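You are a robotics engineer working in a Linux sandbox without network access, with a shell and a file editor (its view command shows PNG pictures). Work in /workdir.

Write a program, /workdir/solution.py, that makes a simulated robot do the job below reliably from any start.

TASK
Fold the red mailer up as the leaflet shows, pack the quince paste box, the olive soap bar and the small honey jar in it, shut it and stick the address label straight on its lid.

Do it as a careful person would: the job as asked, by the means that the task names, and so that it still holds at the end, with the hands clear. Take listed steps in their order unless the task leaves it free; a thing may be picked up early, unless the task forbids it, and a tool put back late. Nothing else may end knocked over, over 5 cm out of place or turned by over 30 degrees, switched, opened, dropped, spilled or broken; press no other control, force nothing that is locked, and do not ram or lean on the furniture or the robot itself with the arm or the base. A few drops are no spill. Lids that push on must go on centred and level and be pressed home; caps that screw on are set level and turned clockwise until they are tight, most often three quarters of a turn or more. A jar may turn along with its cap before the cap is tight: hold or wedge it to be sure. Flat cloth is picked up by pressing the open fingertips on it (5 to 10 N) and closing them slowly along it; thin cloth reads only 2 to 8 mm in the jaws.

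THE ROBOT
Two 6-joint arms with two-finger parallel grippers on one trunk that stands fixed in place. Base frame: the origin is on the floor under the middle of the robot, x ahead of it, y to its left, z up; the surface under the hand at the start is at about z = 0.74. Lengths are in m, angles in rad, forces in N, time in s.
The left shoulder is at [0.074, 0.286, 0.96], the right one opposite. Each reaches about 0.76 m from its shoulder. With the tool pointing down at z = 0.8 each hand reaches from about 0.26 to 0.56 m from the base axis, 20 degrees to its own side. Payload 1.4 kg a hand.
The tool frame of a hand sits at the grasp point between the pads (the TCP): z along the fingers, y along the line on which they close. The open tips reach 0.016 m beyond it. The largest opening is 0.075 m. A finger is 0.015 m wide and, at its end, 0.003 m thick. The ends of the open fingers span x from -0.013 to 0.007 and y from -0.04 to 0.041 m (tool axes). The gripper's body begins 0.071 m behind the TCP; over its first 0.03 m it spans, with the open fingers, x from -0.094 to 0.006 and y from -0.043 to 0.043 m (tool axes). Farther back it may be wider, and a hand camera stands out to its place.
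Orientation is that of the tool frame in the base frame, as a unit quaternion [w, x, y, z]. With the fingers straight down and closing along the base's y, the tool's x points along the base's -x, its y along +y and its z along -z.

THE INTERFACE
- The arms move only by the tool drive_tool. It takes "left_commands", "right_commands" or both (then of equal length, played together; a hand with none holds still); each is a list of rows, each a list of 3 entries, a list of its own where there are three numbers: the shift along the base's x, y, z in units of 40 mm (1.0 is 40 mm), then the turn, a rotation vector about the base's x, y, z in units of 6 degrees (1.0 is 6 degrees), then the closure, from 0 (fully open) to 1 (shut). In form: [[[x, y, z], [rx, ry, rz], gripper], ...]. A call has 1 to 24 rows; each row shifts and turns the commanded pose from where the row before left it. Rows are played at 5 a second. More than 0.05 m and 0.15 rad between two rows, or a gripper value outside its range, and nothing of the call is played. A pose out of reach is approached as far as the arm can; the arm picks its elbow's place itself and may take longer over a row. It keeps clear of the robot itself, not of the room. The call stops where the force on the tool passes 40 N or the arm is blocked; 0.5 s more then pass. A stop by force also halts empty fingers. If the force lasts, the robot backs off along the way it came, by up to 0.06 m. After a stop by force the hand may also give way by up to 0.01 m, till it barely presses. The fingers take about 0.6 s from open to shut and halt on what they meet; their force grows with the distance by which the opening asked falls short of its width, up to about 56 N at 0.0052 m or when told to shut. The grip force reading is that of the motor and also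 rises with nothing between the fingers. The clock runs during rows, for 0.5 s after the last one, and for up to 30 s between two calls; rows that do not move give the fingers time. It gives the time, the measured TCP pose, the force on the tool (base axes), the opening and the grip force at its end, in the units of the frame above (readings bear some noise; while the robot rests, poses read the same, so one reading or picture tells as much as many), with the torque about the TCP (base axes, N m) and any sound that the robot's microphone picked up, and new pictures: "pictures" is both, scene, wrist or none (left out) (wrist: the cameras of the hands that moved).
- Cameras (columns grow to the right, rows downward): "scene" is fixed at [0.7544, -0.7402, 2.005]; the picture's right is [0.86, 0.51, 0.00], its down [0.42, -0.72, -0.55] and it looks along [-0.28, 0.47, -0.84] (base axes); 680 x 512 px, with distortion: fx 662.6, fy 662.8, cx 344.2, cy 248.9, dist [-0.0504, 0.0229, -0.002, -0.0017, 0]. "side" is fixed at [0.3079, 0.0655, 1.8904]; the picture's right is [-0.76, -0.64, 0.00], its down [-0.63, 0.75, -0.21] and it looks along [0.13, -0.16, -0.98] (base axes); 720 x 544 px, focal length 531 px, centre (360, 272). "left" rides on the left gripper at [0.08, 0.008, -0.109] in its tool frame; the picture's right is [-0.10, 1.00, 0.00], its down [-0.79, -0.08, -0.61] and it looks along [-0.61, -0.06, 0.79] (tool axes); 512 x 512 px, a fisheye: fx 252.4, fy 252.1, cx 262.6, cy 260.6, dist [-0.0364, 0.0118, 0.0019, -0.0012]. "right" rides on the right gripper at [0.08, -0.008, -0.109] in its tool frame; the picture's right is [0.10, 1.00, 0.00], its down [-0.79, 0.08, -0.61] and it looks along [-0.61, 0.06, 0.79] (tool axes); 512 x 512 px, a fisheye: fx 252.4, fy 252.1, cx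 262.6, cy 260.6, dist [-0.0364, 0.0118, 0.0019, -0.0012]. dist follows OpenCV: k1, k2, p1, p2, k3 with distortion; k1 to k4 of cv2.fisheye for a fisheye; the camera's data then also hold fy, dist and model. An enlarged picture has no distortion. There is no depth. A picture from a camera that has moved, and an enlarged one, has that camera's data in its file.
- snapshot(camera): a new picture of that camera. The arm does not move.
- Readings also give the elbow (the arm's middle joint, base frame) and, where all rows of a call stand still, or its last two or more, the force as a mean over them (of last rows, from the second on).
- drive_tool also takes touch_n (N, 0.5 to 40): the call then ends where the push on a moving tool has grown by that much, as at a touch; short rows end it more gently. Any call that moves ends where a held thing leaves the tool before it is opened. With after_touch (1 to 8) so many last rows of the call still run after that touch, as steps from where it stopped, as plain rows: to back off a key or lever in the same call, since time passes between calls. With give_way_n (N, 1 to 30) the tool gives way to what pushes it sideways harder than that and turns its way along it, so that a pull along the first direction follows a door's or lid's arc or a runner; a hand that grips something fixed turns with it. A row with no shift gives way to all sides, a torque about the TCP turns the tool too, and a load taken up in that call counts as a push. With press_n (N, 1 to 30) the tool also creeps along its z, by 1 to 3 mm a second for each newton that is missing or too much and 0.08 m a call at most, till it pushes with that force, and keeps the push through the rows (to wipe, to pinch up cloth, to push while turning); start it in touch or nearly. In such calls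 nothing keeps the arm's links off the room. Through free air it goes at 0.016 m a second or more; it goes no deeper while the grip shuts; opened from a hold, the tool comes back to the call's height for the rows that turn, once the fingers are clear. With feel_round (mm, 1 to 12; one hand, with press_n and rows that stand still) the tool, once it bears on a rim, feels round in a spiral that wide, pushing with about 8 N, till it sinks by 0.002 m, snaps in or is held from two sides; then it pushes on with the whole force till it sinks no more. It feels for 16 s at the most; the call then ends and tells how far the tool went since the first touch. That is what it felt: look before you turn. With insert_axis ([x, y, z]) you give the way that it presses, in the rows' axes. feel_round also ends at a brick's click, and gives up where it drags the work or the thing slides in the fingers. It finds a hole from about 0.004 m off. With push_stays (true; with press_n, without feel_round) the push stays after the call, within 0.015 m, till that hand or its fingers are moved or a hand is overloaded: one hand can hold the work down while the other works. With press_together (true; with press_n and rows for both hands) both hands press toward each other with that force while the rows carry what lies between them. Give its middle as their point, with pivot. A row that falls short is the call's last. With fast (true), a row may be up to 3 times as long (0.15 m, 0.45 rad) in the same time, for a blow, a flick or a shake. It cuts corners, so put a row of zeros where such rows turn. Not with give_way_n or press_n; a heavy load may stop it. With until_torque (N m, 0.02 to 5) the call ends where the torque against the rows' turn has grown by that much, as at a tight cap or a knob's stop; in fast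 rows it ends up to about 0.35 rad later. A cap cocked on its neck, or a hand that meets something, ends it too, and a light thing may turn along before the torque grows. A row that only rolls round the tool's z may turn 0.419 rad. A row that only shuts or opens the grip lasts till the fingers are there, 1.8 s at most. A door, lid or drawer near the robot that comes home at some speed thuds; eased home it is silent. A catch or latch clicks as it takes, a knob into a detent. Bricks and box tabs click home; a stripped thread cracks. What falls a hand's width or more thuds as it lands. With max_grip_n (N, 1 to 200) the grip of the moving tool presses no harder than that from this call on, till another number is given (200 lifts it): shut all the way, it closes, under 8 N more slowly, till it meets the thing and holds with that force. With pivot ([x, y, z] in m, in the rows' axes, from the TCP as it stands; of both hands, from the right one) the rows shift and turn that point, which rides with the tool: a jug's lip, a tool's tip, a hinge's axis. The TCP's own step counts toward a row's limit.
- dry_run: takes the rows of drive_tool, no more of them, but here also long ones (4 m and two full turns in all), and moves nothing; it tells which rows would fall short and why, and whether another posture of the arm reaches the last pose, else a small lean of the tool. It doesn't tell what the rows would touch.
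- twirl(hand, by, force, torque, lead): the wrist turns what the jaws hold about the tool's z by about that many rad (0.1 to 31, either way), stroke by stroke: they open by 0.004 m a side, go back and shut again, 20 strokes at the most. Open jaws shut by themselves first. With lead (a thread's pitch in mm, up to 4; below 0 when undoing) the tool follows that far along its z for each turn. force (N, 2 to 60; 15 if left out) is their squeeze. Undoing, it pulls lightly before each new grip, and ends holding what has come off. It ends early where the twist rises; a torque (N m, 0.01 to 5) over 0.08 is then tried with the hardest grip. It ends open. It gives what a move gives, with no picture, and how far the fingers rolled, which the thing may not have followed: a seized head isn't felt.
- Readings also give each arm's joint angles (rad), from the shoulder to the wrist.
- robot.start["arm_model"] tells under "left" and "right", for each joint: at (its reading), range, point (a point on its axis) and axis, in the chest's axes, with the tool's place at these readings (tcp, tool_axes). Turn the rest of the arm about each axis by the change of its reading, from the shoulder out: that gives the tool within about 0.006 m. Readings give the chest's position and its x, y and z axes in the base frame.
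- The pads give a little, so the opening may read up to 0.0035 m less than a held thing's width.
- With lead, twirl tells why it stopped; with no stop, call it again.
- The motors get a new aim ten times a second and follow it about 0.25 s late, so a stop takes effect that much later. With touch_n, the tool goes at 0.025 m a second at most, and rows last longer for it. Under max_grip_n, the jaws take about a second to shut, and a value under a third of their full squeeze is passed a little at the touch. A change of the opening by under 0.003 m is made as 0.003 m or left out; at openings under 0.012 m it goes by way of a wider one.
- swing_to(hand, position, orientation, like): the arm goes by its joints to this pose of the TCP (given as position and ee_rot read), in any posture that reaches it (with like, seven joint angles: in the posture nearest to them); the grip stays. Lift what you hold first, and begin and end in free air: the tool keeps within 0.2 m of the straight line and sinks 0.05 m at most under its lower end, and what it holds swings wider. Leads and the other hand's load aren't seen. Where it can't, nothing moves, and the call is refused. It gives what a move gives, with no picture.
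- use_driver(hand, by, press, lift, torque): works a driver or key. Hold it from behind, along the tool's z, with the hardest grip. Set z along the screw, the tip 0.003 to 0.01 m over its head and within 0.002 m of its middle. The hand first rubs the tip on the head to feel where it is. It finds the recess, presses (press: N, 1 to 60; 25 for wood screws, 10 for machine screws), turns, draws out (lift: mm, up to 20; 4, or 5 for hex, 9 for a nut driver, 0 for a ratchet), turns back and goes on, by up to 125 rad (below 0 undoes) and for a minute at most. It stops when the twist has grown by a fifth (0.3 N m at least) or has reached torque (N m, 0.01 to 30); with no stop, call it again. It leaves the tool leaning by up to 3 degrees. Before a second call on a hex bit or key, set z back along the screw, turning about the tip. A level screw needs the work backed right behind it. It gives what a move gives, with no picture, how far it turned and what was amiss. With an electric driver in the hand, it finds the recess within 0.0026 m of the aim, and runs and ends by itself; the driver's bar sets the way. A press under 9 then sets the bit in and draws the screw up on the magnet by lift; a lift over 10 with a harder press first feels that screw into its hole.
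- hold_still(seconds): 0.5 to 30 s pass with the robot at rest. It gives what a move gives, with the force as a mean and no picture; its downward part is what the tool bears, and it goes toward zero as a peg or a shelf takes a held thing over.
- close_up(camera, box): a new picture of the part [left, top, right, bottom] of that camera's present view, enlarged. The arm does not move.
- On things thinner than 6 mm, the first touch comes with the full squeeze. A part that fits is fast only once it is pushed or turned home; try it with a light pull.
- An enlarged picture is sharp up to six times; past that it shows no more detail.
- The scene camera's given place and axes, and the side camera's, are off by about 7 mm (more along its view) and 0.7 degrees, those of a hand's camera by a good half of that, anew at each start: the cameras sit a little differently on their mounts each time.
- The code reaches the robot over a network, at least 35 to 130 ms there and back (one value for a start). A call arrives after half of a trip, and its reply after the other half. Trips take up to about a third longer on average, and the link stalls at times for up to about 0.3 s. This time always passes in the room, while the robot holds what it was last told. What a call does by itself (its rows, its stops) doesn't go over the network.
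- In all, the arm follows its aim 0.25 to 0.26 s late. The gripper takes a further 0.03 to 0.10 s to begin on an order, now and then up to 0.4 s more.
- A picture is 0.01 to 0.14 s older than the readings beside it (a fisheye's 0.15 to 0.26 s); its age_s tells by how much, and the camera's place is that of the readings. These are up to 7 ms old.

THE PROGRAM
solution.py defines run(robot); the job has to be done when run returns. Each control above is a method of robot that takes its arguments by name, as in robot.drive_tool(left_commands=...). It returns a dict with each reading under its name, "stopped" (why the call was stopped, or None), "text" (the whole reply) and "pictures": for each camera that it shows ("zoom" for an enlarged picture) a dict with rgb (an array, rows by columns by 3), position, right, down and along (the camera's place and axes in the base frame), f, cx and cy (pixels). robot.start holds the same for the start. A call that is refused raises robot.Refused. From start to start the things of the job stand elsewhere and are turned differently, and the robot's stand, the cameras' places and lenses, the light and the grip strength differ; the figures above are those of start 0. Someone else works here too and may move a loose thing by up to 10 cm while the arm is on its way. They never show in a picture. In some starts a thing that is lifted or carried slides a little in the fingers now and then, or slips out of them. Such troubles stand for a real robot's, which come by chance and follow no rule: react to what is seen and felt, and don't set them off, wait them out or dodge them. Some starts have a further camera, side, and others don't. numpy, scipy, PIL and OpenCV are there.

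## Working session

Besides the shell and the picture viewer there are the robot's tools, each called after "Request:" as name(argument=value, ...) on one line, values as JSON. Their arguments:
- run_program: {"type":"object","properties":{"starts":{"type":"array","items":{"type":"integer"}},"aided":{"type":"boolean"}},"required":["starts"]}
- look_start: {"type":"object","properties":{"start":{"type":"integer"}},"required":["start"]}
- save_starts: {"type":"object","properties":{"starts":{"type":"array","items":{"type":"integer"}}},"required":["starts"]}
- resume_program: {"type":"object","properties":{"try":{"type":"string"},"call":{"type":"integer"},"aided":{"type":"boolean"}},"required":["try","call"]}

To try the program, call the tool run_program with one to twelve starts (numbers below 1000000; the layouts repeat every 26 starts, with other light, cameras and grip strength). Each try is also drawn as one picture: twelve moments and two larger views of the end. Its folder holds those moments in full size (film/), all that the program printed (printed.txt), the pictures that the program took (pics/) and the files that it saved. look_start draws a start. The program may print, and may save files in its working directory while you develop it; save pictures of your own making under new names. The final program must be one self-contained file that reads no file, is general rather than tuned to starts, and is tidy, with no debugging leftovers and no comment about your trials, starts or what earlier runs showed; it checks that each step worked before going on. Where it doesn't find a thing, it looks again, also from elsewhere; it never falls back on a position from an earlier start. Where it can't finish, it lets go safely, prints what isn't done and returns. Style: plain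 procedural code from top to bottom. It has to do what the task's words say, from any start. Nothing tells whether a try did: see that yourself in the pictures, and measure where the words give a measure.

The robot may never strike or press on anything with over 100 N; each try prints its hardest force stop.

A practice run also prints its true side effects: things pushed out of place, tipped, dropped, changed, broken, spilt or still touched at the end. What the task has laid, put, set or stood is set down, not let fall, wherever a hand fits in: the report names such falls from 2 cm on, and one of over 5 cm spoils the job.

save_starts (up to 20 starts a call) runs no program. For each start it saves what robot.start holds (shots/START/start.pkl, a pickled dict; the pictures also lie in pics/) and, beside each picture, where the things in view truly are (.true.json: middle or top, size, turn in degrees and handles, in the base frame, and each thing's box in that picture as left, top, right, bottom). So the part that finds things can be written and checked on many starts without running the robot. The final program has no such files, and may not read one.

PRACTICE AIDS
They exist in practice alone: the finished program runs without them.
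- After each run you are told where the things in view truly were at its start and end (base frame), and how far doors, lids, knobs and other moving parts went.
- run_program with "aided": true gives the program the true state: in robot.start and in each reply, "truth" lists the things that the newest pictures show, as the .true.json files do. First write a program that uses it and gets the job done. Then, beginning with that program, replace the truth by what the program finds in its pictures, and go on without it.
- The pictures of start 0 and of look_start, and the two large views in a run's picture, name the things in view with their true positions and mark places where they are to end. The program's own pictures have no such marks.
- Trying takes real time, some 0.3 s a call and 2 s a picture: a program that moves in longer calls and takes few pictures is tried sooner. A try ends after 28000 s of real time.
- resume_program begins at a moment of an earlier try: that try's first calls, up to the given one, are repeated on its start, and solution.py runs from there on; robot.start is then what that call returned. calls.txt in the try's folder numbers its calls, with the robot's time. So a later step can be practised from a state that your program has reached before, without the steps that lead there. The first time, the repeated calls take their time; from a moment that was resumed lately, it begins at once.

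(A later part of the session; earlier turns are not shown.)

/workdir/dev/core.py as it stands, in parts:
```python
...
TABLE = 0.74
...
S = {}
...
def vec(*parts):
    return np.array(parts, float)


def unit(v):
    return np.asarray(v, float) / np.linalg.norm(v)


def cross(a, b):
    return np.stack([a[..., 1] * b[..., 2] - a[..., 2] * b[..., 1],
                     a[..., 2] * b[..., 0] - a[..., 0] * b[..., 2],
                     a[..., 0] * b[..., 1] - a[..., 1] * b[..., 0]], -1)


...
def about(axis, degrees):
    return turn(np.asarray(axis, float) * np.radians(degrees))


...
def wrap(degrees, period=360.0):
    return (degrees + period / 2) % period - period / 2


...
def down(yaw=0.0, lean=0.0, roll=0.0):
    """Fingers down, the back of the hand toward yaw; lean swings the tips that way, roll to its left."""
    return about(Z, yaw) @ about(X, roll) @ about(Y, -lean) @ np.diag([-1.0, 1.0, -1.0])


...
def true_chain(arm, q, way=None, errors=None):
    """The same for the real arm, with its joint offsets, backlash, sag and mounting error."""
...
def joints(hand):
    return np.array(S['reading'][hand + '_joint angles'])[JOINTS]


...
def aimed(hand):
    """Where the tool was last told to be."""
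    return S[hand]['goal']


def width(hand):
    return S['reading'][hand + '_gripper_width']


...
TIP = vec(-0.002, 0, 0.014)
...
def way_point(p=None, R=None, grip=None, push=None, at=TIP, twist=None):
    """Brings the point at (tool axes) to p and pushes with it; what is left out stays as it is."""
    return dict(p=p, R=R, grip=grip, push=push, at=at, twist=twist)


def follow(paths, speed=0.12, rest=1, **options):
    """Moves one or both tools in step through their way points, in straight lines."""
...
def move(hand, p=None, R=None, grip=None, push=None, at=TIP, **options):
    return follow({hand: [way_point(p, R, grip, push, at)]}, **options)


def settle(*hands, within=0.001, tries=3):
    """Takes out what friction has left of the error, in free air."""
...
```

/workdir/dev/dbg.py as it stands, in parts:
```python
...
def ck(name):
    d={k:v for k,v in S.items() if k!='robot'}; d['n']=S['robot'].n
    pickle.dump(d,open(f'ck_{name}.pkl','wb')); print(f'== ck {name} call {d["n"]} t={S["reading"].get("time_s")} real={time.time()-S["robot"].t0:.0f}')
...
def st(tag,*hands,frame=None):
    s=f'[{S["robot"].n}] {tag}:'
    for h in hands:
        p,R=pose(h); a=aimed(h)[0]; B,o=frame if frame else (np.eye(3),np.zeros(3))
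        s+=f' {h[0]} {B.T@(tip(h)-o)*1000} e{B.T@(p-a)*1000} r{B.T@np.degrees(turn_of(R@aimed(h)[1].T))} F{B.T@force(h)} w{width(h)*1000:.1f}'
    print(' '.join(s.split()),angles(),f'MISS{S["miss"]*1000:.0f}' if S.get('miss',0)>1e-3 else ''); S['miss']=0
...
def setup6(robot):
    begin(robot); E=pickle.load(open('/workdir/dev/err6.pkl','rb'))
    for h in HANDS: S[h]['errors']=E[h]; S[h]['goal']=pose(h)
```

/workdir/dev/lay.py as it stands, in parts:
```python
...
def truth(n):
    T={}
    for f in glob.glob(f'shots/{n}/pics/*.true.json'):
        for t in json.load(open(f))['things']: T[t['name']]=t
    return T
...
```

Request:
run_program(starts=[6])

```text
start 6: the program ran to its end; ended at 2 s after 23 calls; force stops 0; side effects: none; picture: runs/018_start6/film.png
truly, at the start (base frame, m): red mailer middle [0.38, -0.051, 0.741], turned -84.0 degrees; quince paste box middle [0.555, 0.309, 0.749], turned 170.0 degrees; red mailer inside top [0.384, -0.051, 0.743], turned -84.0 degrees; olive soap bar middle [0.338, 0.341, 0.749], turned 68.0 degrees; small honey jar middle [0.404, -0.472, 0.759], turned -104.0 degrees; address label middle [0.532, -0.446, 0.815], turned -114.0 degrees; red mailer left front ear middle [0.276, 0.062, 0.741], turned to -0.0 degrees (shut 90.0, open 0.0); red mailer right inner wall middle [0.4, -0.249, 0.741], turned to 0.0 degrees (shut 90.0, open 0.0); red mailer right wall top middle [0.397, -0.215, 0.741], turned to 0.0 degrees (shut 90.0, open 0.0); red mailer right outer wall middle [0.393, -0.18, 0.741], turned to 0.0 degrees (shut 90.0, open 0.0); red mailer right front ear middle [0.301, -0.182, 0.741], turned to -0.0 degrees (shut 90.0, open 0.0); red mailer left outer wall middle [0.367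, 0.078, 0.741], turned to 0.0 degrees (shut 90.0, open 0.0); red mailer left wall top middle [0.363, 0.113, 0.741], turned to 0.0 degrees (shut 90.0, open 0.0); red mailer left inner wall middle [0.36, 0.147, 0.741], turned to 0.0 degrees (shut 90.0, open 0.0); red mailer front wall middle [0.288, -0.06, 0.741], turned to 0.0 degrees (shut 90.0, open 0.0); red mailer right back ear middle [0.484, -0.163, 0.741], turned to 0.0 degrees (shut 90.0, open 0.0)
truly, at the end (base frame, m): red mailer middle [0.38, -0.051, 0.741], turned -84.0 degrees; quince paste box middle [0.555, 0.309, 0.749], turned 170.0 degrees; red mailer inside top [0.384, -0.051, 0.743], turned -84.0 degrees; olive soap bar middle [0.338, 0.341, 0.749], turned 68.0 degrees; small honey jar middle [0.404, -0.472, 0.759], turned -104.0 degrees; address label middle [0.532, -0.446, 0.815], turned -114.0 degrees; red mailer left front ear middle [0.276, 0.062, 0.741], turned to -0.0 degrees (shut 90.0, open 0.0); red mailer right inner wall middle [0.4, -0.249, 0.741], turned to 0.0 degrees (shut 90.0, open 0.0); red mailer right wall top middle [0.397, -0.215, 0.741], turned to 0.0 degrees (shut 90.0, open 0.0); red mailer right outer wall middle [0.393, -0.18, 0.741], turned to 0.0 degrees (shut 90.0, open 0.0); red mailer right front ear middle [0.301, -0.182, 0.741], turned to -0.0 degrees (shut 90.0, open 0.0); red mailer left outer wall middle [0.367, 0.078, 0.741], turned to 0.0 degrees (shut 90.0, open 0.0); red mailer left wall top middle [0.363, 0.113, 0.741], turned to 0.0 degrees (shut 90.0, open 0.0); red mailer left inner wall middle [0.36, 0.147, 0.741], turned to 0.0 degrees (shut 90.0, open 0.0); red mailer front wall middle [0.288, -0.06, 0.741], turned to 0.0 degrees (shut 90.0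, open 0.0); red mailer right back ear middle [0.484, -0.163, 0.741], turned to 0.0 degrees (shut 90.0, open 0.0)
truly, parts that move: red mailer left front ear turns from 90 (shut) to 0 (open) degrees: -0 at the start, -0 to -0 on the way, -0 at the end; red mailer right inner wall turns from 90 (shut) to 0 (open) degrees: 0 at the start, 0 to 0 on the way, 0 at the end; red mailer right wall top turns from 90 (shut) to 0 (open) degrees: 0 at the start, 0 to 0 on the way, 0 at the end; red mailer right outer wall turns from 90 (shut) to 0 (open) degrees: 0 at the start, 0 to 0 on the way, 0 at the end; red mailer right front ear turns from 90 (shut) to 0 (open) degrees: -0 at the start, -0 to -0 on the way, -0 at the end; red mailer left outer wall turns from 90 (shut) to 0 (open) degrees: 0 at the start, 0 to 0 on the way, 0 at the end; red mailer left wall top turns from 90 (shut) to 0 (open) degrees: 0 at the start, 0 to 0 on the way, 0 at the end; red mailer left inner wall turns from 90 (shut) to 0 (open) degrees: 0 at the start, 0 to 0 on the way, 0 at the end
es with the tool turned by [0.0, 0.262, 0.0] rad about the base axes)', 'pictures': {}}
v v (128, 'row 12, 13, 14, 15, 16, 17, 18, 19, 20, 21, 22 (row 12: the arm would meet the other arm; short by 0')
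v v open (128, 'row 12, 13, 14, 15, 16, 17, 18, 19, 20, 21, 22 (row 12: the arm would meet the other arm; short by 0')
v roll20 (68, 'row 17, 18, 19, 20, 21, 22 (row 17: the arm would meet the other arm; short by 0.01 m and 0.0 rad; a')
v roll40 (20, 'row 21, 22 (row 21: the arm would meet the other arm; short by 0.004 m and 0.0 rad; another posture ')
v roll60 free
roll20 roll20 (20, 'row 21, 22 (row 21: the arm would meet the other arm; short by 0.006 m and 0.0 rad; another posture ')
roll40 roll40 free
back v (164, 'row 9, 10, 11, 12, 13, 14, 15, 16, 17, 18, 19, 20, 21, 22 (row 9: the arm would meet the other arm; ')
back lean25 v (80, 'row 16, 17, 18, 19, 20, 21, 22 (row 16: the arm would meet the other arm; short by 0.006 m and 0.0 r')
back lean45 v (20, 'row 21, 22 (row 21: the arm would meet the other arm; short by 0.009 m and 0.0 rad; no clear posture')
back lean25 roll40 free
cam v (92, 'row 15, 16, 17, 18, 19, 20, 21, 22 (row 15: the arm would meet the other arm; short by 0.011 m and 0')
x: v roll40 (20, 'row 21, 22 (row 21: the arm would meet the other arm; short by 0.013 m and 0.0 rad; another posture ')
x: lean20 roll40 free
near v -0.05 (160, "row 21, 22, 23, 24 (row 21: the arm would meet the robot's body; short by 0.014 m and 0.0 rad; no cl")
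near v -0.3 (196, "row 18, 19, 20, 21, 22, 23, 24 (row 18: the arm would meet the robot's body; short by 0.012 m and 0.")
near v90 -0.05 (220, "row 16, 17, 18, 19, 20, 21, 22, 23, 24 (row 16: the arm would meet the robot's body; short by 0.008 ")
near lean30 -0.05 (320, "row 21, 22, 23, 24 (row 21: the arm would meet the robot's body; short by 0.003 m and 0.0 rad; no cl")
near lean45 -0.05 (320, "row 21, 22, 23, 24 (row 21: the arm would meet the robot's body; short by 0.009 m and 0.0 rad; no cl")
near 90 roll-40 -0.05 (292, 'row 10, 11, 12, 13, 14, 15, 16, 17, 18, 19, 20, 21, 22, 23, 24 (row 10: the arm would meet the robot')
near roll40 -0.05 (256, "row 13, 14, 15, 16, 17, 18, 19, 20, 21, 22, 23, 24 (row 13: the arm would meet the robot's body; sho")
near lean90 -0.35 (560, 'row 1, 2, 3, 4, 5, 6, 7, 8, 9, 10, 11, 12, 13, 14, 15, 16, 17, 18, 19, 20, 21, 22, 23, 24 (row 1: jo')
near lean60 -0.35 (368, 'row 17, 18, 19, 20, 21, 22, 23, 24 (row 17: joint 4 at its end (1 is at the shoulder); short by 0.01')
```

```bash
cd /workdir
cat > dev/fold.py <<'E'
from dbg import *
MM=1e-3
def spot(x,y,z=0.0):
    B,o=S['box']; return o+B@vec(x,y,z)*MM
def held(yaw=0.0,lean=0.0,roll=0.0):
    return S['box'][0]@down(yaw,lean,roll)
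def way(x,y,z=0.0): return S['box'][0]@vec(x,y,z)
def box_frame(x,y,yaw): return about(Z,yaw),vec(x,y,TABLE)
def box_pose():
    B,o=S['box']; return vec(o[0],o[1],np.degrees(np.arctan2(B[1,0],B[0,0])))
PIV={'front wall':(0,-61.5),'back wall':(0,61.5),'left outer wall':(-98.3,0),'right outer wall':(98.3,0)}
def true_box():
    T=S['robot'].truth; m=T['red mailer']; n=m['n']; yaw=[m['yaw']]; c=np.array(m['centre'][:2])
    if all(k in T and T[k]['n']==n for k in('left outer wall','right outer wall')):
        d=np.array(T['right outer wall']['pivot'])-T['left outer wall']['pivot']; yaw+=[m['yaw']+wrap(np.degrees(np.arctan2(d[1],d[0]))-m['yaw'])]*2
    S['box']=box_frame(*c,np.mean(yaw))
def sb(tag,*h): st(tag,*h,frame=S['box'])
def closure(opening): return 1-opening/75.0
def corner(lean):
    return vec(np.interp(lean,[-4,4],[-0.009,0.006]),0,0.014)

def press_on(hand,x,y,R,opening=0.0,press=16.0,at=TIP,z=3.0,height=60):
    follow({hand:[way_point(spot(x,y,height),R,closure(opening),0*Z,at)]},speed=.2,rest=0)
    follow({hand:[way_point(spot(x,y,z+12),at=at)]},speed=.12,rest=0)
    follow({hand:[way_point(spot(x,y,z),at=at),way_point(push=-press*Z,at=at)]},speed=.05)
def let_go(hand,height=0.06,at=TIP):
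    p,R=aimed(hand)
    follow({hand:[way_point(push=0*Z,at=at),way_point(p+R@at+height*Z,at=at)]},speed=.12,rest=0)
def drag(hand,target,at=TIP,press=9.0,lean=None):
    B0,o0=S['box']; start=box_pose(); p,R=aimed(hand); rel=B0.T@(p+R@at-o0); Rr=B0.T@R
    d=np.array(target)-start; n=int(max(abs(d[2])/10,np.hypot(*d[:2])/.03))+1; path=[way_point(push=-press*Z,at=at)]
    for t in np.arange(1,n+1)/n:
        B,o=box_frame(*(start+t*d)); path.append(way_point(o+B@rel,B@Rr,push=-press*Z,at=at))
    follow({hand:path},speed=.1); S['box']=B,o

def lift_edge(hand,hinge,out,length,R,top=45,grip_n=8,press=16):
    side=np.sign(R[:,1]@out); axis=cross(out,Z); gap=(0.075-length)/2
    inner=TIP-side*0.039*Y
    pin=hinge-out*(gap+0.0015)+0.003*Z
    R0=about(axis,-2.3)@R
    follow({hand:[way_point(pin+0.05*Z,R0,0,0*Z,inner)]},speed=.2,rest=0)
    follow({hand:[way_point(pin+0.008*Z,at=inner)]},speed=.1); settle(hand)
    follow({hand:[way_point(pin,at=inner),way_point(push=-press*Z,at=TIP-side*0.027*Y)]},speed=.04)
    inner=TIP-side*(0.039-gap/2)*Y
    follow({hand:[way_point(pin,R0,1,at=inner)]},rest=3,max_grip_n=grip_n); sb('shut',hand)
    follow({hand:[way_point(pin,about(axis,a)@R,push=-press*Z,at=inner) for a in (10,25,top)]},speed=.12); sb('rolled',hand)
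    w=width(hand)
    follow({hand:[way_point(grip=0,at=inner),way_point(push=0*Z,at=inner),way_point(pin+0.02*Z,at=inner),way_point(pin+0.06*Z,R,at=inner)]},speed=.12,max_grip_n=200,rest=0); sb('released',hand)
    return w
def arc(hinge,out,r,a,R,moment=0.0,off=4.5,grip=1):
    t=np.radians(a); along=out*np.cos(t)+Z*np.sin(t); normal=Z*np.cos(t)-out*np.sin(t)
    p=hinge+0.0015*Z+(along*r-normal*off)*MM
    p[2]=max(p[2],TABLE+0.004)
    return way_point(p,R,grip,normal*moment/(r*MM))
E
cat > solution.py <<'E'
import sys
sys.path.insert(0,'/workdir/dev')
from fold import *
@main
def run(robot):
    setup6(robot); true_box()
    follow({'left':[way_point(vec(.28,.35,.92),down(0),0)],'right':[way_point(spot(0,0,100),held(64),0)]},speed=.25,rest=0)
    press_on('right',0,0,held(64),75,9); drag('right',(.37,-.05,0)); sb('dragged','right'); let_go('right',.1); S['robot'].snapshot(camera='side'); true_box(); sb('off')
    lift_edge('right',spot(-30,-61.5),way(0,-1),.063,held(0),grip_n=11); true_box()
    move('right',spot(0,-200,120),held(0,0,45),1,speed=.25,rest=0)
    lift_edge('left',spot(0,244.3),way(0,1),.0557,held(0)); true_box()
    ck('a')
    press_on('right',0,-50,held(0,0,45),z=5); sb('hold','right')
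    h,u=spot(0,61.5),way(0,1)
    P=lambda r,a,roll,m=0: arc(h,u,r,a,held(0,0,-roll),m)
    follow({'left':[way_point(spot(0,320,60),held(0,0,-45),1),P(255,0,45),P(220,0,45)]},speed=.12); sb('under','left')
    follow({'left':[P(215,10,50),P(200,25,55,.1),P(170,45,60,.15)]},speed=.12); sb('45','left')
    follow({'left':[P(130,65,60,.2),P(100,85,50,.25)]},speed=.12); sb('85','left')
    follow({'left':[P(90,100,42,.25),P(90,115,35,.3),P(90,135,20,.3)]},speed=.12,pictures='scene'); sb('135','left','right')
    S['robot'].hold_still(seconds=5)
    follow({'left':[P(90,115,35),P(90,90,45),P(90,60,60),P(120,40,60)]},speed=.15,pictures='scene'); sb('rel','left')
    let_go('right',.1); true_box()
    ck('b')
E
```

```text
(no output)
```

Request:
run_program(starts=[6], aided=true)

```text
start 6: the program ran to its end; ended at 91 s after 38 calls; force stops 1, the hardest at 40 N; side effects: none; picture: runs/019_start6/film.png
truly, at the start (base frame, m): red mailer middle [0.38, -0.051, 0.741], turned -84.0 degrees; quince paste box middle [0.555, 0.309, 0.749], turned 170.0 degrees; red mailer inside top [0.384, -0.051, 0.743], turned -84.0 degrees; olive soap bar middle [0.338, 0.341, 0.749], turned 68.0 degrees; small honey jar middle [0.404, -0.472, 0.759], turned -104.0 degrees; address label middle [0.532, -0.446, 0.815], turned -114.0 degrees; red mailer left front ear middle [0.276, 0.062, 0.741], turned to -0.0 degrees (shut 90.0, open 0.0); red mailer right inner wall middle [0.4, -0.249, 0.741], turned to 0.0 degrees (shut 90.0, open 0.0); red mailer right wall top middle [0.397, -0.215, 0.741], turned to 0.0 degrees (shut 90.0, open 0.0); red mailer right outer wall middle [0.393, -0.18, 0.741], turned to 0.0 degrees (shut 90.0, open 0.0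); red mailer right front ear middle [0.301, -0.182, 0.741], turned to -0.0 degrees (shut 90.0, open 0.0); red mailer left outer wall middle [0.367, 0.078, 0.741], turned to 0.0 degrees (shut 90.0, open 0.0); red mailer left wall top middle [0.363, 0.113, 0.741], turned to 0.0 degrees (shut 90.0, open 0.0); red mailer left inner wall middle [0.36, 0.147, 0.741], turned to 0.0 degrees (shut 90.0, open 0.0); red mailer front wall middle [0.288, -0.06, 0.741], turned to 0.0 degrees (shut 90.0, open 0.0); red mailer right back ear middle [0.484, -0.163, 0.741], turned to 0.0 degrees (shut 90.0, open 0.0)
truly, at the end (base frame, m): red mailer middle [0.475, -0.051, 0.741], turned -99.0 degrees; quince paste box middle [0.555, 0.309, 0.749], turned 170.0 degrees; red mailer inside top [0.479, -0.052, 0.743], turned -99.0 degrees; olive soap bar middle [0.338, 0.341, 0.749], turned 68.0 degrees; small honey jar middle [0.404, -0.472, 0.759], turned -104.0 degrees; address label middle [0.532, -0.446, 0.815], turned -114.0 degrees; red mailer left outer wall middle [0.494, 0.077, 0.742], turned to 0.0 degrees (shut 90.0, open 0.0); red mailer left wall top middle [0.5, 0.112, 0.742], turned to 0.1 degrees (shut 90.0, open 0.0); red mailer left front ear middle [0.403, 0.084, 0.742], turned to 0.0 degrees (shut 90.0, open 0.0); red mailer left back ear middle [0.584, 0.056, 0.742], turned to 0.1 degrees (shut 90.0, open 0.0); red mailer front wall middle [0.383, -0.037, 0.742], turned to 0.0 degrees (shut 90.0, open 0.0); red mailer back wall middle [0.567, -0.065, 0.742], turned to 0.0 degrees (shut 90.0, open 0.0); red mailer left inner wall middle [0.505, 0.146, 0.742], turned to 0.0 degrees (shut 90.0, open 0.0); red mailer right front ear middle [0.366, -0.158, 0.742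], turned to 0.0 degrees (shut 90.0, open 0.0); red mailer right outer wall middle [0.455, -0.18, 0.742], turned to 0.0 degrees (shut 90.0, open 0.0); red mailer left lid wing middle [0.675, 0.03, 0.742], turned to 0.2 degrees (shut 90.0, open 0.0)
truly, parts that move: red mailer left front ear turns from 90 (shut) to 0 (open) degrees: -0 at the start, -0 to -0 on the way, 0 at the end; red mailer right inner wall turns from 90 (shut) to 0 (open) degrees: 0 at the start, 0 to 0 on the way, 0 at the end; red mailer right wall top turns from 90 (shut) to 0 (open) degrees: 0 at the start, 0 to 0 on the way, 0 at the end; red mailer right outer wall turns from 90 (shut) to 0 (open) degrees: 0 at the start, 0 to 0 on the way, 0 at the end; red mailer right front ear turns from 90 (shut) to 0 (open) degrees: -0 at the start, -0 to -0 on the way, 0 at the end; red mailer left outer wall turns from 90 (shut) to 0 (open) degrees: 0 at the start, 0 to 0 on the way, 0 at the end; red mailer left wall top turns from 90 (shut) to 0 (open) degrees: 0 at the start, 0 to 0.1 on the way, 0.1 at the end; red mailer left inner wall turns from 90 (shut) to 0 (open) degrees: 0 at the start, 0 to 0 on the way, 0 at the end
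[6] dragged: r [-26.9 -23.9 3.8] e[-25.6 -22.6 0.9] r[-5.4 5.5 -2.1] F[ 2.4 1.6 11.1] w74.9  box[380, -50, 741] y-84 t0 
[8] off:  box[384, -47, 742] y-84 t0 
  !! call 15 stopped stopped in row 4 (right hand): the force on the tool passed its limit at 40 N (the readings are from after the stop); the commanded pose is now the measured one
[16] shut: r [-28.8 -89.6 1.7] e[1.8 0.6 0.2] r[-1.7 2.1 7. ] F[-0.5 -0.8 0.1] w53.8  box[392, -46, 742] y-84 t0 MISS14
[17] rolled: r [-29.3 -72.9 1.6] e[ 1.4 4.8 -25.2] r[ 9.8 1.5 -2.6] F[-1.8 -0.1 10.9] w0.0  box[393, -46, 742] y-84 t0 MISS14
[18] released: r [-24.6 -93.2 62.6] e[ 5.8 -2.6 -0.3] r[-3.2 1.7 5.9] F[-2.4 6.5 -1. ] w74.9  box[393, -46, 742] y-84 t0 MISS17
[26] shut: l [-65.1 176.7 0.9] e[-66.9 -93.1 -1.2] r[10.4 -7.1 -1.4] F[-1.6 -2.4 22.2] w43.2  box[428, -46, 742] y-91 t0 MISS141
[27] rolled: l [-42.4 201.5 1. ] e[-39.9 -54.4 -24.7] r[-8.2 11.7 2.2] F[-4.2 -9. 21.1] w0.0  box[466, -47, 742] y-98 t0 MISS121
[28] released: l [-76.7 162.3 41.5] e[ -77.7 -106.7 -21.8] r[ 6.9 -4.1 -0.5] F[ 0.1 -1. -2.8] w74.9  box[475, -51, 742] y-99 t0 MISS130
== ck a call 28 t=62.0 real=76
[31] hold: r [ 4.4 -50.8 -1.9] e[ 5.7 -1.2 -7.2] r[ 1.4 -3.3 10.5] F[ 4.6 -5.4 20.2] w0.0  box[475, -51, 741] y-99 t0 MISS34
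[32] under: l [-107.9 10.4 6.5] e[-110.4 -278.8 5.8] r[ 35.8 -11. 2. ] F[-1.7 4.7 10.2] w0.0  box[475, -51, 741] y-99 t0 MISS339
[33] 45: l [-66.8 7.7 43.7] e[ -70.8 -187.1 -69.3] r[ 51.8 -19.2 3.4] F[ 4.8 11.8 -2.5] w0.0  box[475, -51, 741] y-99 t0 MISS305
[34] 85: l [-29.6 -13.7 61.3] e[-33.9 -96.7 -36. ] r[ 40.7 -20. 2.5] F[ -6. -10.8 -0.7] w0.0  box[475, -51, 741] y-99 t0 MISS205
[35] 135: l [ -7.5 -40.9 52.3] e[ -9.6 -44.8 -15.8] r[12.4 -8.9 0.3] F[1.2 1.6 0.8] w0.0 r [ 4.2 -50.1 -1.7] e[ 5.5 -0.6 -7.1] r[ 1.5 -3.3 10.4] F[ 4.6 -5.6 20.6] w0.0  box[475, -51, 741] y-99 t0 MISS117
[37] rel: l [-57.7 -1.7 18.4] e[ -61.8 -167.3 -51.3] r[ 49.4 -20.1 3.1] F[ -3.8 -10.9 1.1] w0.0  box[475, -51, 741] y-99 t0 MISS202
== ck b call 38 t=90.9 real=121
```

```bash
cd /workdir
cat >> dev/fold.py <<'E'

def outward(hand,p,least=10.0):
    d=p[:2]-S[hand]['points'][0][:2]
    return down(np.degrees(np.arctan2(d[1],d[0])),np.clip((np.linalg.norm(d)-0.37)/0.0045,least,45))
FRONT_CORNER=vec(0.005,0,0.014)
def slide_blank(target,centre=vec(0,55,3)*MM,press=7.0,mu=0.4,half=0.09):
    B0,o0=S['box']; start=box_pose(); c0=o0+B0@centre
    B1,o1=box_frame(*target); c1=o1+B1@centre; spin=wrap(target[2]-start[2])
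    def points(t):
        d=about(Z,(t-0.5)*spin)@Y*half; c=c0+t*(c1-c0); return dict(left=c+d,right=c-d)
    P=points(0); at=FRONT_CORNER
    follow({h:[way_point(P[h]+0.06*Z,outward(h,P[h]),1,0*Z,at)] for h in HANDS},speed=.2,rest=0)
    follow({h:[way_point(P[h]+0.01*Z,at=at),way_point(P[h],push=-press*Z,at=at)] for h in HANDS},speed=.1); sb('pressed',*HANDS)
    n=int(max(abs(spin)/10,np.linalg.norm(c1-c0)/.02))+1; paths={h:[] for h in HANDS}
    for t in np.arange(1,n+1)/n:
        P,Q=points(t),points(t+0.01)
        for h in HANDS: paths[h].append(way_point(P[h],outward(h,P[h]),push=press*(mu*unit(Q[h]-P[h])-Z),at=at))
    follow(paths,speed=.08); S['box']=B1,o1; sb('slid',*HANDS)
    follow({h:[way_point(push=-0.3*press*Z,at=at),way_point(push=0*Z,at=at),way_point(P[h]+0.06*Z,at=at)] for h in HANDS},speed=.12,rest=0); sb('off',*HANDS)
E
cat > solution.py <<'E'
import sys
sys.path.insert(0,'/workdir/dev')
from fold import *
@main
def run(robot):
    setup6(robot); true_box()
    slide_blank((.38,-.05,0)); true_box()
    slide_blank((.44,-.05,0),mu=.5); true_box()
    slide_blank((.39,-.05,-40),mu=.6,press=5); true_box()
    slide_blank((.39,-.04,0),mu=.6,press=10); true_box()
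    ck('a')
E
```

```text
(no output)
```

Request:
run_program(starts=[6], aided=true)

```text
start 6: the program ran to its end; ended at 31 s after 16 calls; force stops 0; side effects: none; picture: runs/020_start6/film.png
truly, at the start (base frame, m): red mailer middle [0.38, -0.051, 0.741], turned -84.0 degrees; quince paste box middle [0.555, 0.309, 0.749], turned 170.0 degrees; red mailer inside top [0.384, -0.051, 0.743], turned -84.0 degrees; olive soap bar middle [0.338, 0.341, 0.749], turned 68.0 degrees; small honey jar middle [0.404, -0.472, 0.759], turned -104.0 degrees; address label middle [0.532, -0.446, 0.815], turned -114.0 degrees; red mailer left front ear middle [0.276, 0.062, 0.741], turned to -0.0 degrees (shut 90.0, open 0.0); red mailer right inner wall middle [0.4, -0.249, 0.741], turned to 0.0 degrees (shut 90.0, open 0.0); red mailer right wall top middle [0.397, -0.215, 0.741], turned to 0.0 degrees (shut 90.0, open 0.0); red mailer right outer wall middle [0.393, -0.18, 0.741], turned to 0.0 degrees (shut 90.0, open 0.0); red mailer right front ear middle [0.301, -0.182, 0.741], turned to -0.0 degrees (shut 90.0, open 0.0); red mailer left outer wall middle [0.367, 0.078, 0.741], turned to 0.0 degrees (shut 90.0, open 0.0); red mailer left wall top middle [0.363, 0.113, 0.741], turned to 0.0 degrees (shut 90.0, open 0.0); red mailer left inner wall middle [0.36, 0.147, 0.741], turned to 0.0 degrees (shut 90.0, open 0.0); red mailer front wall middle [0.288, -0.06, 0.741], turned to 0.0 degrees (shut 90.0, open 0.0); red mailer right back ear middle [0.484, -0.163, 0.741], turned to 0.0 degrees (shut 90.0, open 0.0)
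truly, at the end (base frame, m): red mailer middle [0.402, -0.019, 0.742], turned -12.0 degrees; quince paste box middle [0.555, 0.309, 0.749], turned 170.0 degrees; red mailer inside top [0.403, -0.015, 0.743], turned -12.0 degrees; olive soap bar middle [0.338, 0.341, 0.749], turned 68.0 degrees; small honey jar middle [0.404, -0.472, 0.759], turned -104.0 degrees; address label middle [0.532, -0.446, 0.815], turned -114.0 degrees; red mailer left back ear middle [0.302, 0.097, 0.742], turned to 0.0 degrees (shut 90.0, open 0.0); red mailer front wall middle [0.382, -0.109, 0.742], turned to 0.1 degrees (shut 90.0, open 0.0); red mailer left outer wall middle [0.275, 0.009, 0.742], turned to 0.0 degrees (shut 90.0, open 0.0); red mailer right outer wall middle [0.529, -0.046, 0.742], turned to 0.0 degrees (shut 90.0, open 0.0); red mailer left wall top middle [0.241, 0.016, 0.742], turned to 0.1 degrees (shut 90.0, open 0.0); red mailer left lid wing middle [0.333, 0.186, 0.742], turned to 0.1 degrees (shut 90.0, open 0.0); red mailer right front ear middle [0.502, -0.134, 0.742], turned to 0.1 degrees (shut 90.0, open 0.0); red mailer left inner wall middle [0.207, 0.023, 0.742], turned to 0.0 degrees (shut 90.0, open 0.0); red mailer back wall middle [0.422, 0.072, 0.742], turned to -0.0 degrees (shut 90.0, open 0.0); red mailer right wall top middle [0.563, -0.053, 0.742], turned to -0.0 degrees (shut 90.0, open 0.0)
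truly, parts that move: red mailer left front ear turns from 90 (shut) to 0 (open) degrees: -0 at the start, -0 to -0 on the way, 0 at the end; red mailer right inner wall turns from 90 (shut) to 0 (open) degrees: 0 at the start, 0 to 0 on the way, 0 at the end; red mailer right wall top turns from 90 (shut) to 0 (open) degrees: 0 at the start, 0 to 0 on the way, -0 at the end; red mailer right outer wall turns from 90 (shut) to 0 (open) degrees: 0 at the start, 0 to 0 on the way, 0 at the end; red mailer right front ear turns from 90 (shut) to 0 (open) degrees: -0 at the start, -0 to 0.1 on the way, 0.1 at the end; red mailer left outer wall turns from 90 (shut) to 0 (open) degrees: 0 at the start, 0 to 0 on the way, 0 at the end; red mailer left wall top turns from 90 (shut) to 0 (open) degrees: 0 at the start, 0 to 0.1 on the way, 0.1 at the end; red mailer left inner wall turns from 90 (shut) to 0 (open) degrees: 0 at the start, 0 to 0 on the way, 0 at the end
] F[ 0.9 0.9 12.5] w0.0  box[380, -51, 741] y-84 t0 
[3] slid: l [-44.2 114.2 6.5] e[10.4 -2.8 2.1] r[-0.9 -1.9 0.4] F[ 9.1 -1.2 4.8] w0.0 r [ 39.2 -29.9 3.7] e[-25.3 -20.7 -0.7] r[-3.7 6.8 -0.5] F[-3.7 -7.2 17.4] w0.0  box[385, -30, 741] y-58 t0 
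[4] off: l [-50.8 112.6 64.9] e[ 4.2 -4.4 0.6] r[-1. -0.8 -0.1] F[ 0.4 -0.3 -3.2] w0.0 r [71.1 -5.3 65.1] e[ 5.1 2.8 -0.1] r[ 0.5 -0.6 0.1] F[ 0.6 -0.8 -3.7] w0.0  box[386, -27, 742] y-56 t0 
  !! call 5 left hand out of reach, approached as far as the arm can: row 4 (row 4: the arm would meet the other arm; short by 0.034 m and 0.07 rad)
  !! call 5 right hand out of reach, approached as far as the arm can: row 4 (row 4: the arm would meet the other arm; short by 0.013 m and 0.035 rad)
[6] pressed: l [-80. 67.4 5.2] e[-42.1 -68.7 0.5] r[-3.2 7. -6.9] F[-5.2 -0.8 16.7] w0.0 r [50.5 -0.8 4. ] e[ 8. 16.3 -0.3] r[ 1.9 0. -0.7] F[ 0.9 3. 11.7] w0.0  box[386, -27, 741] y-56 t0 
[7] slid: l [-99.5 112.7 5.3] e[-61.8 -17.6 1.3] r[ 0.4 2.9 -8.4] F[10.1 -1.3 7.7] w0.0 r [55.2 -3.9 6.6] e[ 7.2 16.9 0.6] r[2.8 0.4 0.1] F[-11.9 -3.1 11.6] w0.0  box[418, -25, 742] y-36 t0 
[8] off: l [-103.3 118.7 65.4] e[-65.4 -11.9 1.4] r[ 1.7 4. -8.2] F[ 0.2 0.1 -3.5] w0.0 r [75.5 -6.6 67. ] e[26.6 14.1 0.5] r[ 3.8 -3.4 -1.4] F[-1. 0.4 -3.1] w0.0  box[419, -25, 742] y-36 t0 
[10] pressed: l [-111.8 79.3 5.5] e[-61.6 -46.9 1.4] r[-1.7 7.1 -8. ] F[-1. 1.9 14.3] w0.0 r [65.6 5.5 5.6] e[ 7.6 15.1 0.1] r[ 2.1 0.5 -1.1] F[0.1 0.8 9.9] w0.0  box[419, -25, 741] y-36 t0 
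[11] slid: l [-107.1 78.2 5.2] e[-57. -48.3 1.2] r[-0. 7.1 -8.5] F[-6.6 5.3 11.6] w0.0 r [68.5 15.2 4. ] e[10.5 23.9 -0.6] r[ 3.9 -0.8 -1.1] F[0.9 7.8 1.3] w0.0  box[401, -46, 742] y-37 t0 
[12] off: l [-94.4 77.2 65.8] e[-44.9 -49.1 1.6] r[-0.6 4.4 -8.5] F[-0.5 -0. -3.7] w0.0 r [69.5 19.3 62.4] e[11.5 27.9 -2.2] r[ 4.6 -0.9 -1.1] F[-1.4 -0.2 -2.8] w0.0  box[400, -47, 742] y-37 t0 
[14] pressed: l [-86. 89.9 4.7] e[-62.2 -50.4 0.2] r[-0.9 7.7 -8.2] F[-0.6 1.3 20.3] w0.0 r [ 40.4 -10. 4.3] e[ 9.1 13.5 -0. ] r[ 1.9 -0.1 -0.9] F[ 1.4 1.7 14.9] w0.0  box[400, -47, 741] y-37 t0 
[15] slid: l [-89.8 117.6 3.8] e[-65.6 -18.6 -0.2] r[ 0.6 3.5 -8.9] F[10. -1.9 12.6] w0.0 r [65.8 9.7 5.8] e[30.5 34.6 0.5] r[ 7.7 -4.3 0.3] F[-5.9 -5.2 7.4] w0.0  box[402, -18, 741] y-12 t0 
[16] off: l [-89.1 125.4 66.3] e[-64.9 -11.1 2.3] r[ 1.7 3.7 -8.2] F[-1.4 1. -3.5] w0.0 r [58.8 -7.1 62.7] e[23.7 18.7 -2.2] r[ 3.8 -3. -0.2] F[-0.2 1. -2.9] w0.0  box[402, -19, 742] y-12 t0 
== ck a call 16 t=31.4 real=49
```

```bash
cd /workdir; cat > solution.py <<'E'
import sys
sys.path.insert(0,'/workdir/dev')
from fold import *
def wrench(h):
    arm=S[h]; q=joints(h); tau=(arm['sent']-q-arm['way']*np.where(arm['way']>0,arm['lag_up'],arm['lag_down']))*STIFFNESS
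    p,R,pts,ax=true_chain(arm,q); J=cross(ax,p+R@TIP-pts); w=1/np.array([.4,.5,.5,.05,.05,.05])
    return np.linalg.lstsq(J*w[:,None],tau*w,rcond=None)[0]
@main
def run(robot):
    setup6(robot); true_box(); h='right'
    move('left',vec(.28,.35,.92),down(0),0,speed=.25,rest=0)
    for N,lean,x,y in ((5,0,0,0),(10,0,0,0),(6,25,0,0),(6,0,90,58),(6,0,125,-92)):
        true_box(); R=down(30,lean); at=corner(lean); p=spot(x,y,3)
        press_on(h,x,y,R,0,N,at=at); st(f'N{N} lean{lean} {x},{y}',h)
        for d in (vec(0,.06,0),vec(0,-.03,0),vec(.06,0,0),vec(-.03,0,0)):
            b0=np.array(S['robot'].truth['red mailer']['centre']); t0=tip(h,at)
            follow({h:[way_point(p+d,push=-N*Z,at=at)]},speed=.06)
            print('   ',d*1000,'tip',(tip(h,at)-t0)*1000,'box',(S['robot'].truth['red mailer']['centre']-b0)*1000,S['robot'].truth['red mailer']['yaw'],'lag',(tip(h,at)-p-d)*1000,'F',wrench(h))
        let_go(h,.03,at)
E
```

```text
(no output)
```

Request:
run_program(starts=[6], aided=true)

```text
start 6: the program ran to its end; ended at 73 s after 41 calls; force stops 0; side effects: none; picture: runs/021_start6/film.png
truly, at the start (base frame, m): red mailer middle [0.38, -0.051, 0.741], turned -84.0 degrees; quince paste box middle [0.555, 0.309, 0.749], turned 170.0 degrees; red mailer inside top [0.384, -0.051, 0.743], turned -84.0 degrees; olive soap bar middle [0.338, 0.341, 0.749], turned 68.0 degrees; small honey jar middle [0.404, -0.472, 0.759], turned -104.0 degrees; address label middle [0.532, -0.446, 0.815], turned -114.0 degrees; red mailer left front ear middle [0.276, 0.062, 0.741], turned to -0.0 degrees (shut 90.0, open 0.0); red mailer right inner wall middle [0.4, -0.249, 0.741], turned to 0.0 degrees (shut 90.0, open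 0.0); red mailer right wall top middle [0.397, -0.215, 0.741], turned to 0.0 degrees (shut 90.0, open 0.0); red mailer right outer wall middle [0.393, -0.18, 0.741], turned to 0.0 degrees (shut 90.0, open 0.0); red mailer right front ear middle [0.301, -0.182, 0.741], turned to -0.0 degrees (shut 90.0, open 0.0); red mailer left outer wall middle [0.367, 0.078, 0.741], turned to 0.0 degrees (shut 90.0, open 0.0); red mailer left wall top middle [0.363, 0.113, 0.741], turned to 0.0 degrees (shut 90.0, open 0.0); red mailer left inner wall middle [0.36, 0.147, 0.741], turned to 0.0 degrees (shut 90.0, open 0.0); red mailer front wall middle [0.288, -0.06, 0.741], turned to 0.0 degrees (shut 90.0, open 0.0); red mailer right back ear middle [0.484, -0.163, 0.741], turned to 0.0 degrees (shut 90.0, open 0.0)
truly, at the end (base frame, m): red mailer middle [0.359, -0.035, 0.742], turned -87.0 degrees; quince paste box middle [0.555, 0.309, 0.749], turned 170.0 degrees; red mailer inside top [0.363, -0.035, 0.743], turned -87.0 degrees; olive soap bar middle [0.338, 0.341, 0.749], turned 68.0 degrees; small honey jar middle [0.404, -0.472, 0.759], turned -104.0 degrees; address label middle [0.532, -0.446, 0.815], turned -114.0 degrees; red mailer right front ear middle [0.274, -0.162, 0.742], turned to 0.0 degrees (shut 90.0, open 0.0); red mailer right outer wall middle [0.366, -0.165, 0.742], turned to -0.0 degrees (shut 90.0, open 0.0); red mailer right wall top middle [0.368, -0.199, 0.742], turned to 0.0 degrees (shut 90.0, open 0.0); red mailer right inner wall middle [0.37, -0.234, 0.742], turned to 0.0 degrees (shut 90.0, open 0.0); red mailer front wall middle [0.266, -0.04, 0.741], turned to -0.8 degrees (shut 90.0, open 0.0); red mailer right back ear middle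 [0.458, -0.152, 0.742], turned to 0.0 degrees (shut 90.0, open 0.0); red mailer back wall middle [0.452, -0.03, 0.742], turned to 0.0 degrees (shut 90.0, open 0.0); red mailer left front ear middle [0.261, 0.082, 0.741], turned to 0.0 degrees (shut 90.0, open 0.0); red mailer left inner wall middle [0.348, 0.164, 0.742], turned to 0.0 degrees (shut 90.0, open 0.0); red mailer left outer wall middle [0.352, 0.095, 0.742], turned to -0.0 degrees (shut 90.0, open 0.0)
truly, parts that move: red mailer left front ear turns from 90 (shut) to 0 (open) degrees: -0 at the start, -0 to -0 on the way, 0 at the end; red mailer right inner wall turns from 90 (shut) to 0 (open) degrees: 0 at the start, 0 to 0 on the way, 0 at the end; red mailer right wall top turns from 90 (shut) to 0 (open) degrees: 0 at the start, 0 to 0 on the way, 0 at the end; red mailer right outer wall turns from 90 (shut) to 0 (open) degrees: 0 at the start, 0 to 0 on the way, -0 at the end; red mailer right front ear turns from 90 (shut) to 0 (open) degrees: -0 at the start, -0 to -0 on the way, 0 at the end; red mailer left outer wall turns from 90 (shut) to 0 (open) degrees: 0 at the start, 0 to 0 on the way, -0 at the end; red mailer left wall top turns from 90 (shut) to 0 (open) degrees: 0 at the start, 0 to 0 on the way, 0 at the end; red mailer left inner wall turns from 90 (shut) to 0 (open) degrees: 0 at the start, 0 to 0 on the way, 0 at the end
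 0.5 -3.  -4. ]
    [60.  0.  0.] tip [36.4  8.2  0.2] box [25.  4.  0.] -84.0 lag [-22.7  -0.8  -0.3] F [ 2.9 -0.4 -5.5]
    [-30.   0.   0.] tip [-49.7   4.4   0.1] box [-28.   3.   0.] -84.0 lag [17.6  3.6 -0.2] F [-1.8 -0.1 -4.3]
[12] N10 lean0 0,0: r [376.3 -46.8 743. ] e[-0.1 0.9 0. ] r[ 0.1 -0. 0.2] F[ 0.9 2.1 14.1] w0.0  box[376, -48, 741] y-84 t0 
    [ 0. 60.  0.] tip [-3.2 22.8 -0.4] box [-3. 17.  1.] -85.0 lag [ -3.3 -36.3  -0.4] F [ -0.3   4.  -10.7]
    [  0. -30.   0.] tip [  3.8 -23.1  -0.9] box [  3. -14.  -1.] -84.0 lag [ 0.5 30.6 -1.3] F [ 1.1 -4.2 -8.1]
    [60.  0.  0.] tip [15.3 -0.2  0. ] box [ 9. -3.  0.] -84.0 lag [-44.2   0.4  -1.3] F [  4.8  -1.1 -10. ]
    [-30.   0.   0.] tip [-16.5   2.4   1.2] box [-9.  3.  0.] -84.0 lag [29.3  2.8 -0.1] F [-2.9  0.4 -8.6]
[20] N6 lean25 0,0: r [376.7 -44. 745.6] e[-2.5 -3.4 -0.7] r[-0.9 0.2 0.3] F[-1.8 -0.9 12.1] w0.0  box[373, -44, 741] y-84 t0 
    [ 0. 60.  0.] tip [ 0.1 21.4 -0.5] box [ 2. 14.  0.] -85.0 lag [ -2.5 -42.2  -1.2] F [  1.1   6.1 -11.3]
    [  0. -30.   0.] tip [ -0.  -35.3  -0.3] box [ -1. -18.   0.] -84.0 lag [-2.6 12.5 -1.5] F [-0.5 -2.3 -3. ]
    [60.  0.  0.] tip [13.5  5.4  0.4] box [9. 2. 0.] -84.0 lag [-49.  -12.1  -1.1] F [  7.3   2.2 -14.8]
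    [-30.   0.   0.] tip [-31.4   5.4  -0.6] box [-16.   4.   0.] -84.0 lag [ 9.6 -6.7 -1.7] F [-2.6  0.5 -3.1]
[28] N6 lean0 90,58: r [ 433.3 -128.8 743.4] e[ 0.1 -3.1 0.4] r[-0.3 -0.3 0.3] F[-0.7 -0.4 10.2] w0.0  box[366, -42, 742] y-84 t0 
    [ 0. 60.  0.] tip [-0.8 43.4 -0.3] box [-2. 28.  0.] -84.0 lag [ -0.6 -19.8   0.2] F [-0.3  2.7 -6.4]
    [  0. -30.   0.] tip [  2.5 -48.7  -0.8] box [  2. -31.   0.] -85.0 lag [ 1.9 21.5 -0.7] F [ 0.3 -3.  -5.3]
    [60.  0.  0.] tip [40.1  9.1  0.6] box [19. -1.  0.] -80.0 lag [-18.    0.6  -0. ] F [ 2.2 -0.5 -6.6]
    [-30.   0.   0.] tip [-50.2   1.3  -0.3] box [-22.   6.   0.] -85.0 lag [21.8  1.9 -0.3] F [-2.2  0.1 -4.8]
[36] N6 lean0 125,-92: r [ 278.6 -175.6 742.9] e[-3. -3.1 -0.1] r[-0.7 0.6 -0.4] F[ 1.6 -1.6 12.7] w0.0  box[362, -40, 742] y-85 t0 
    [ 0. 60.  0.] tip [-4.7 40.1 -0.8] box [ 5. 25.  0.] -90.0 lag [ -7.8 -23.2  -0.9] F [ 0.   3.3 -5.9]
    [  0. -30.   0.] tip [ 10.3 -51.   -0.1] box [ -4. -28.   0.] -84.0 lag [ 2.5 15.9 -1.1] F [ 0.3 -2.7 -4.5]
    [60.  0.  0.] tip [21.4  5.5  0.3] box [11.  6.  0.] -83.0 lag [-36.   -8.6  -0.7] F [ 3.8  0.1 -5.6]
    [-30.   0.   0.] tip [-35.3  10.4  -0.1] box [-15.   2.   0.] -87.0 lag [18.7  1.8 -0.8] F [-2.   0.5 -4.4]
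```

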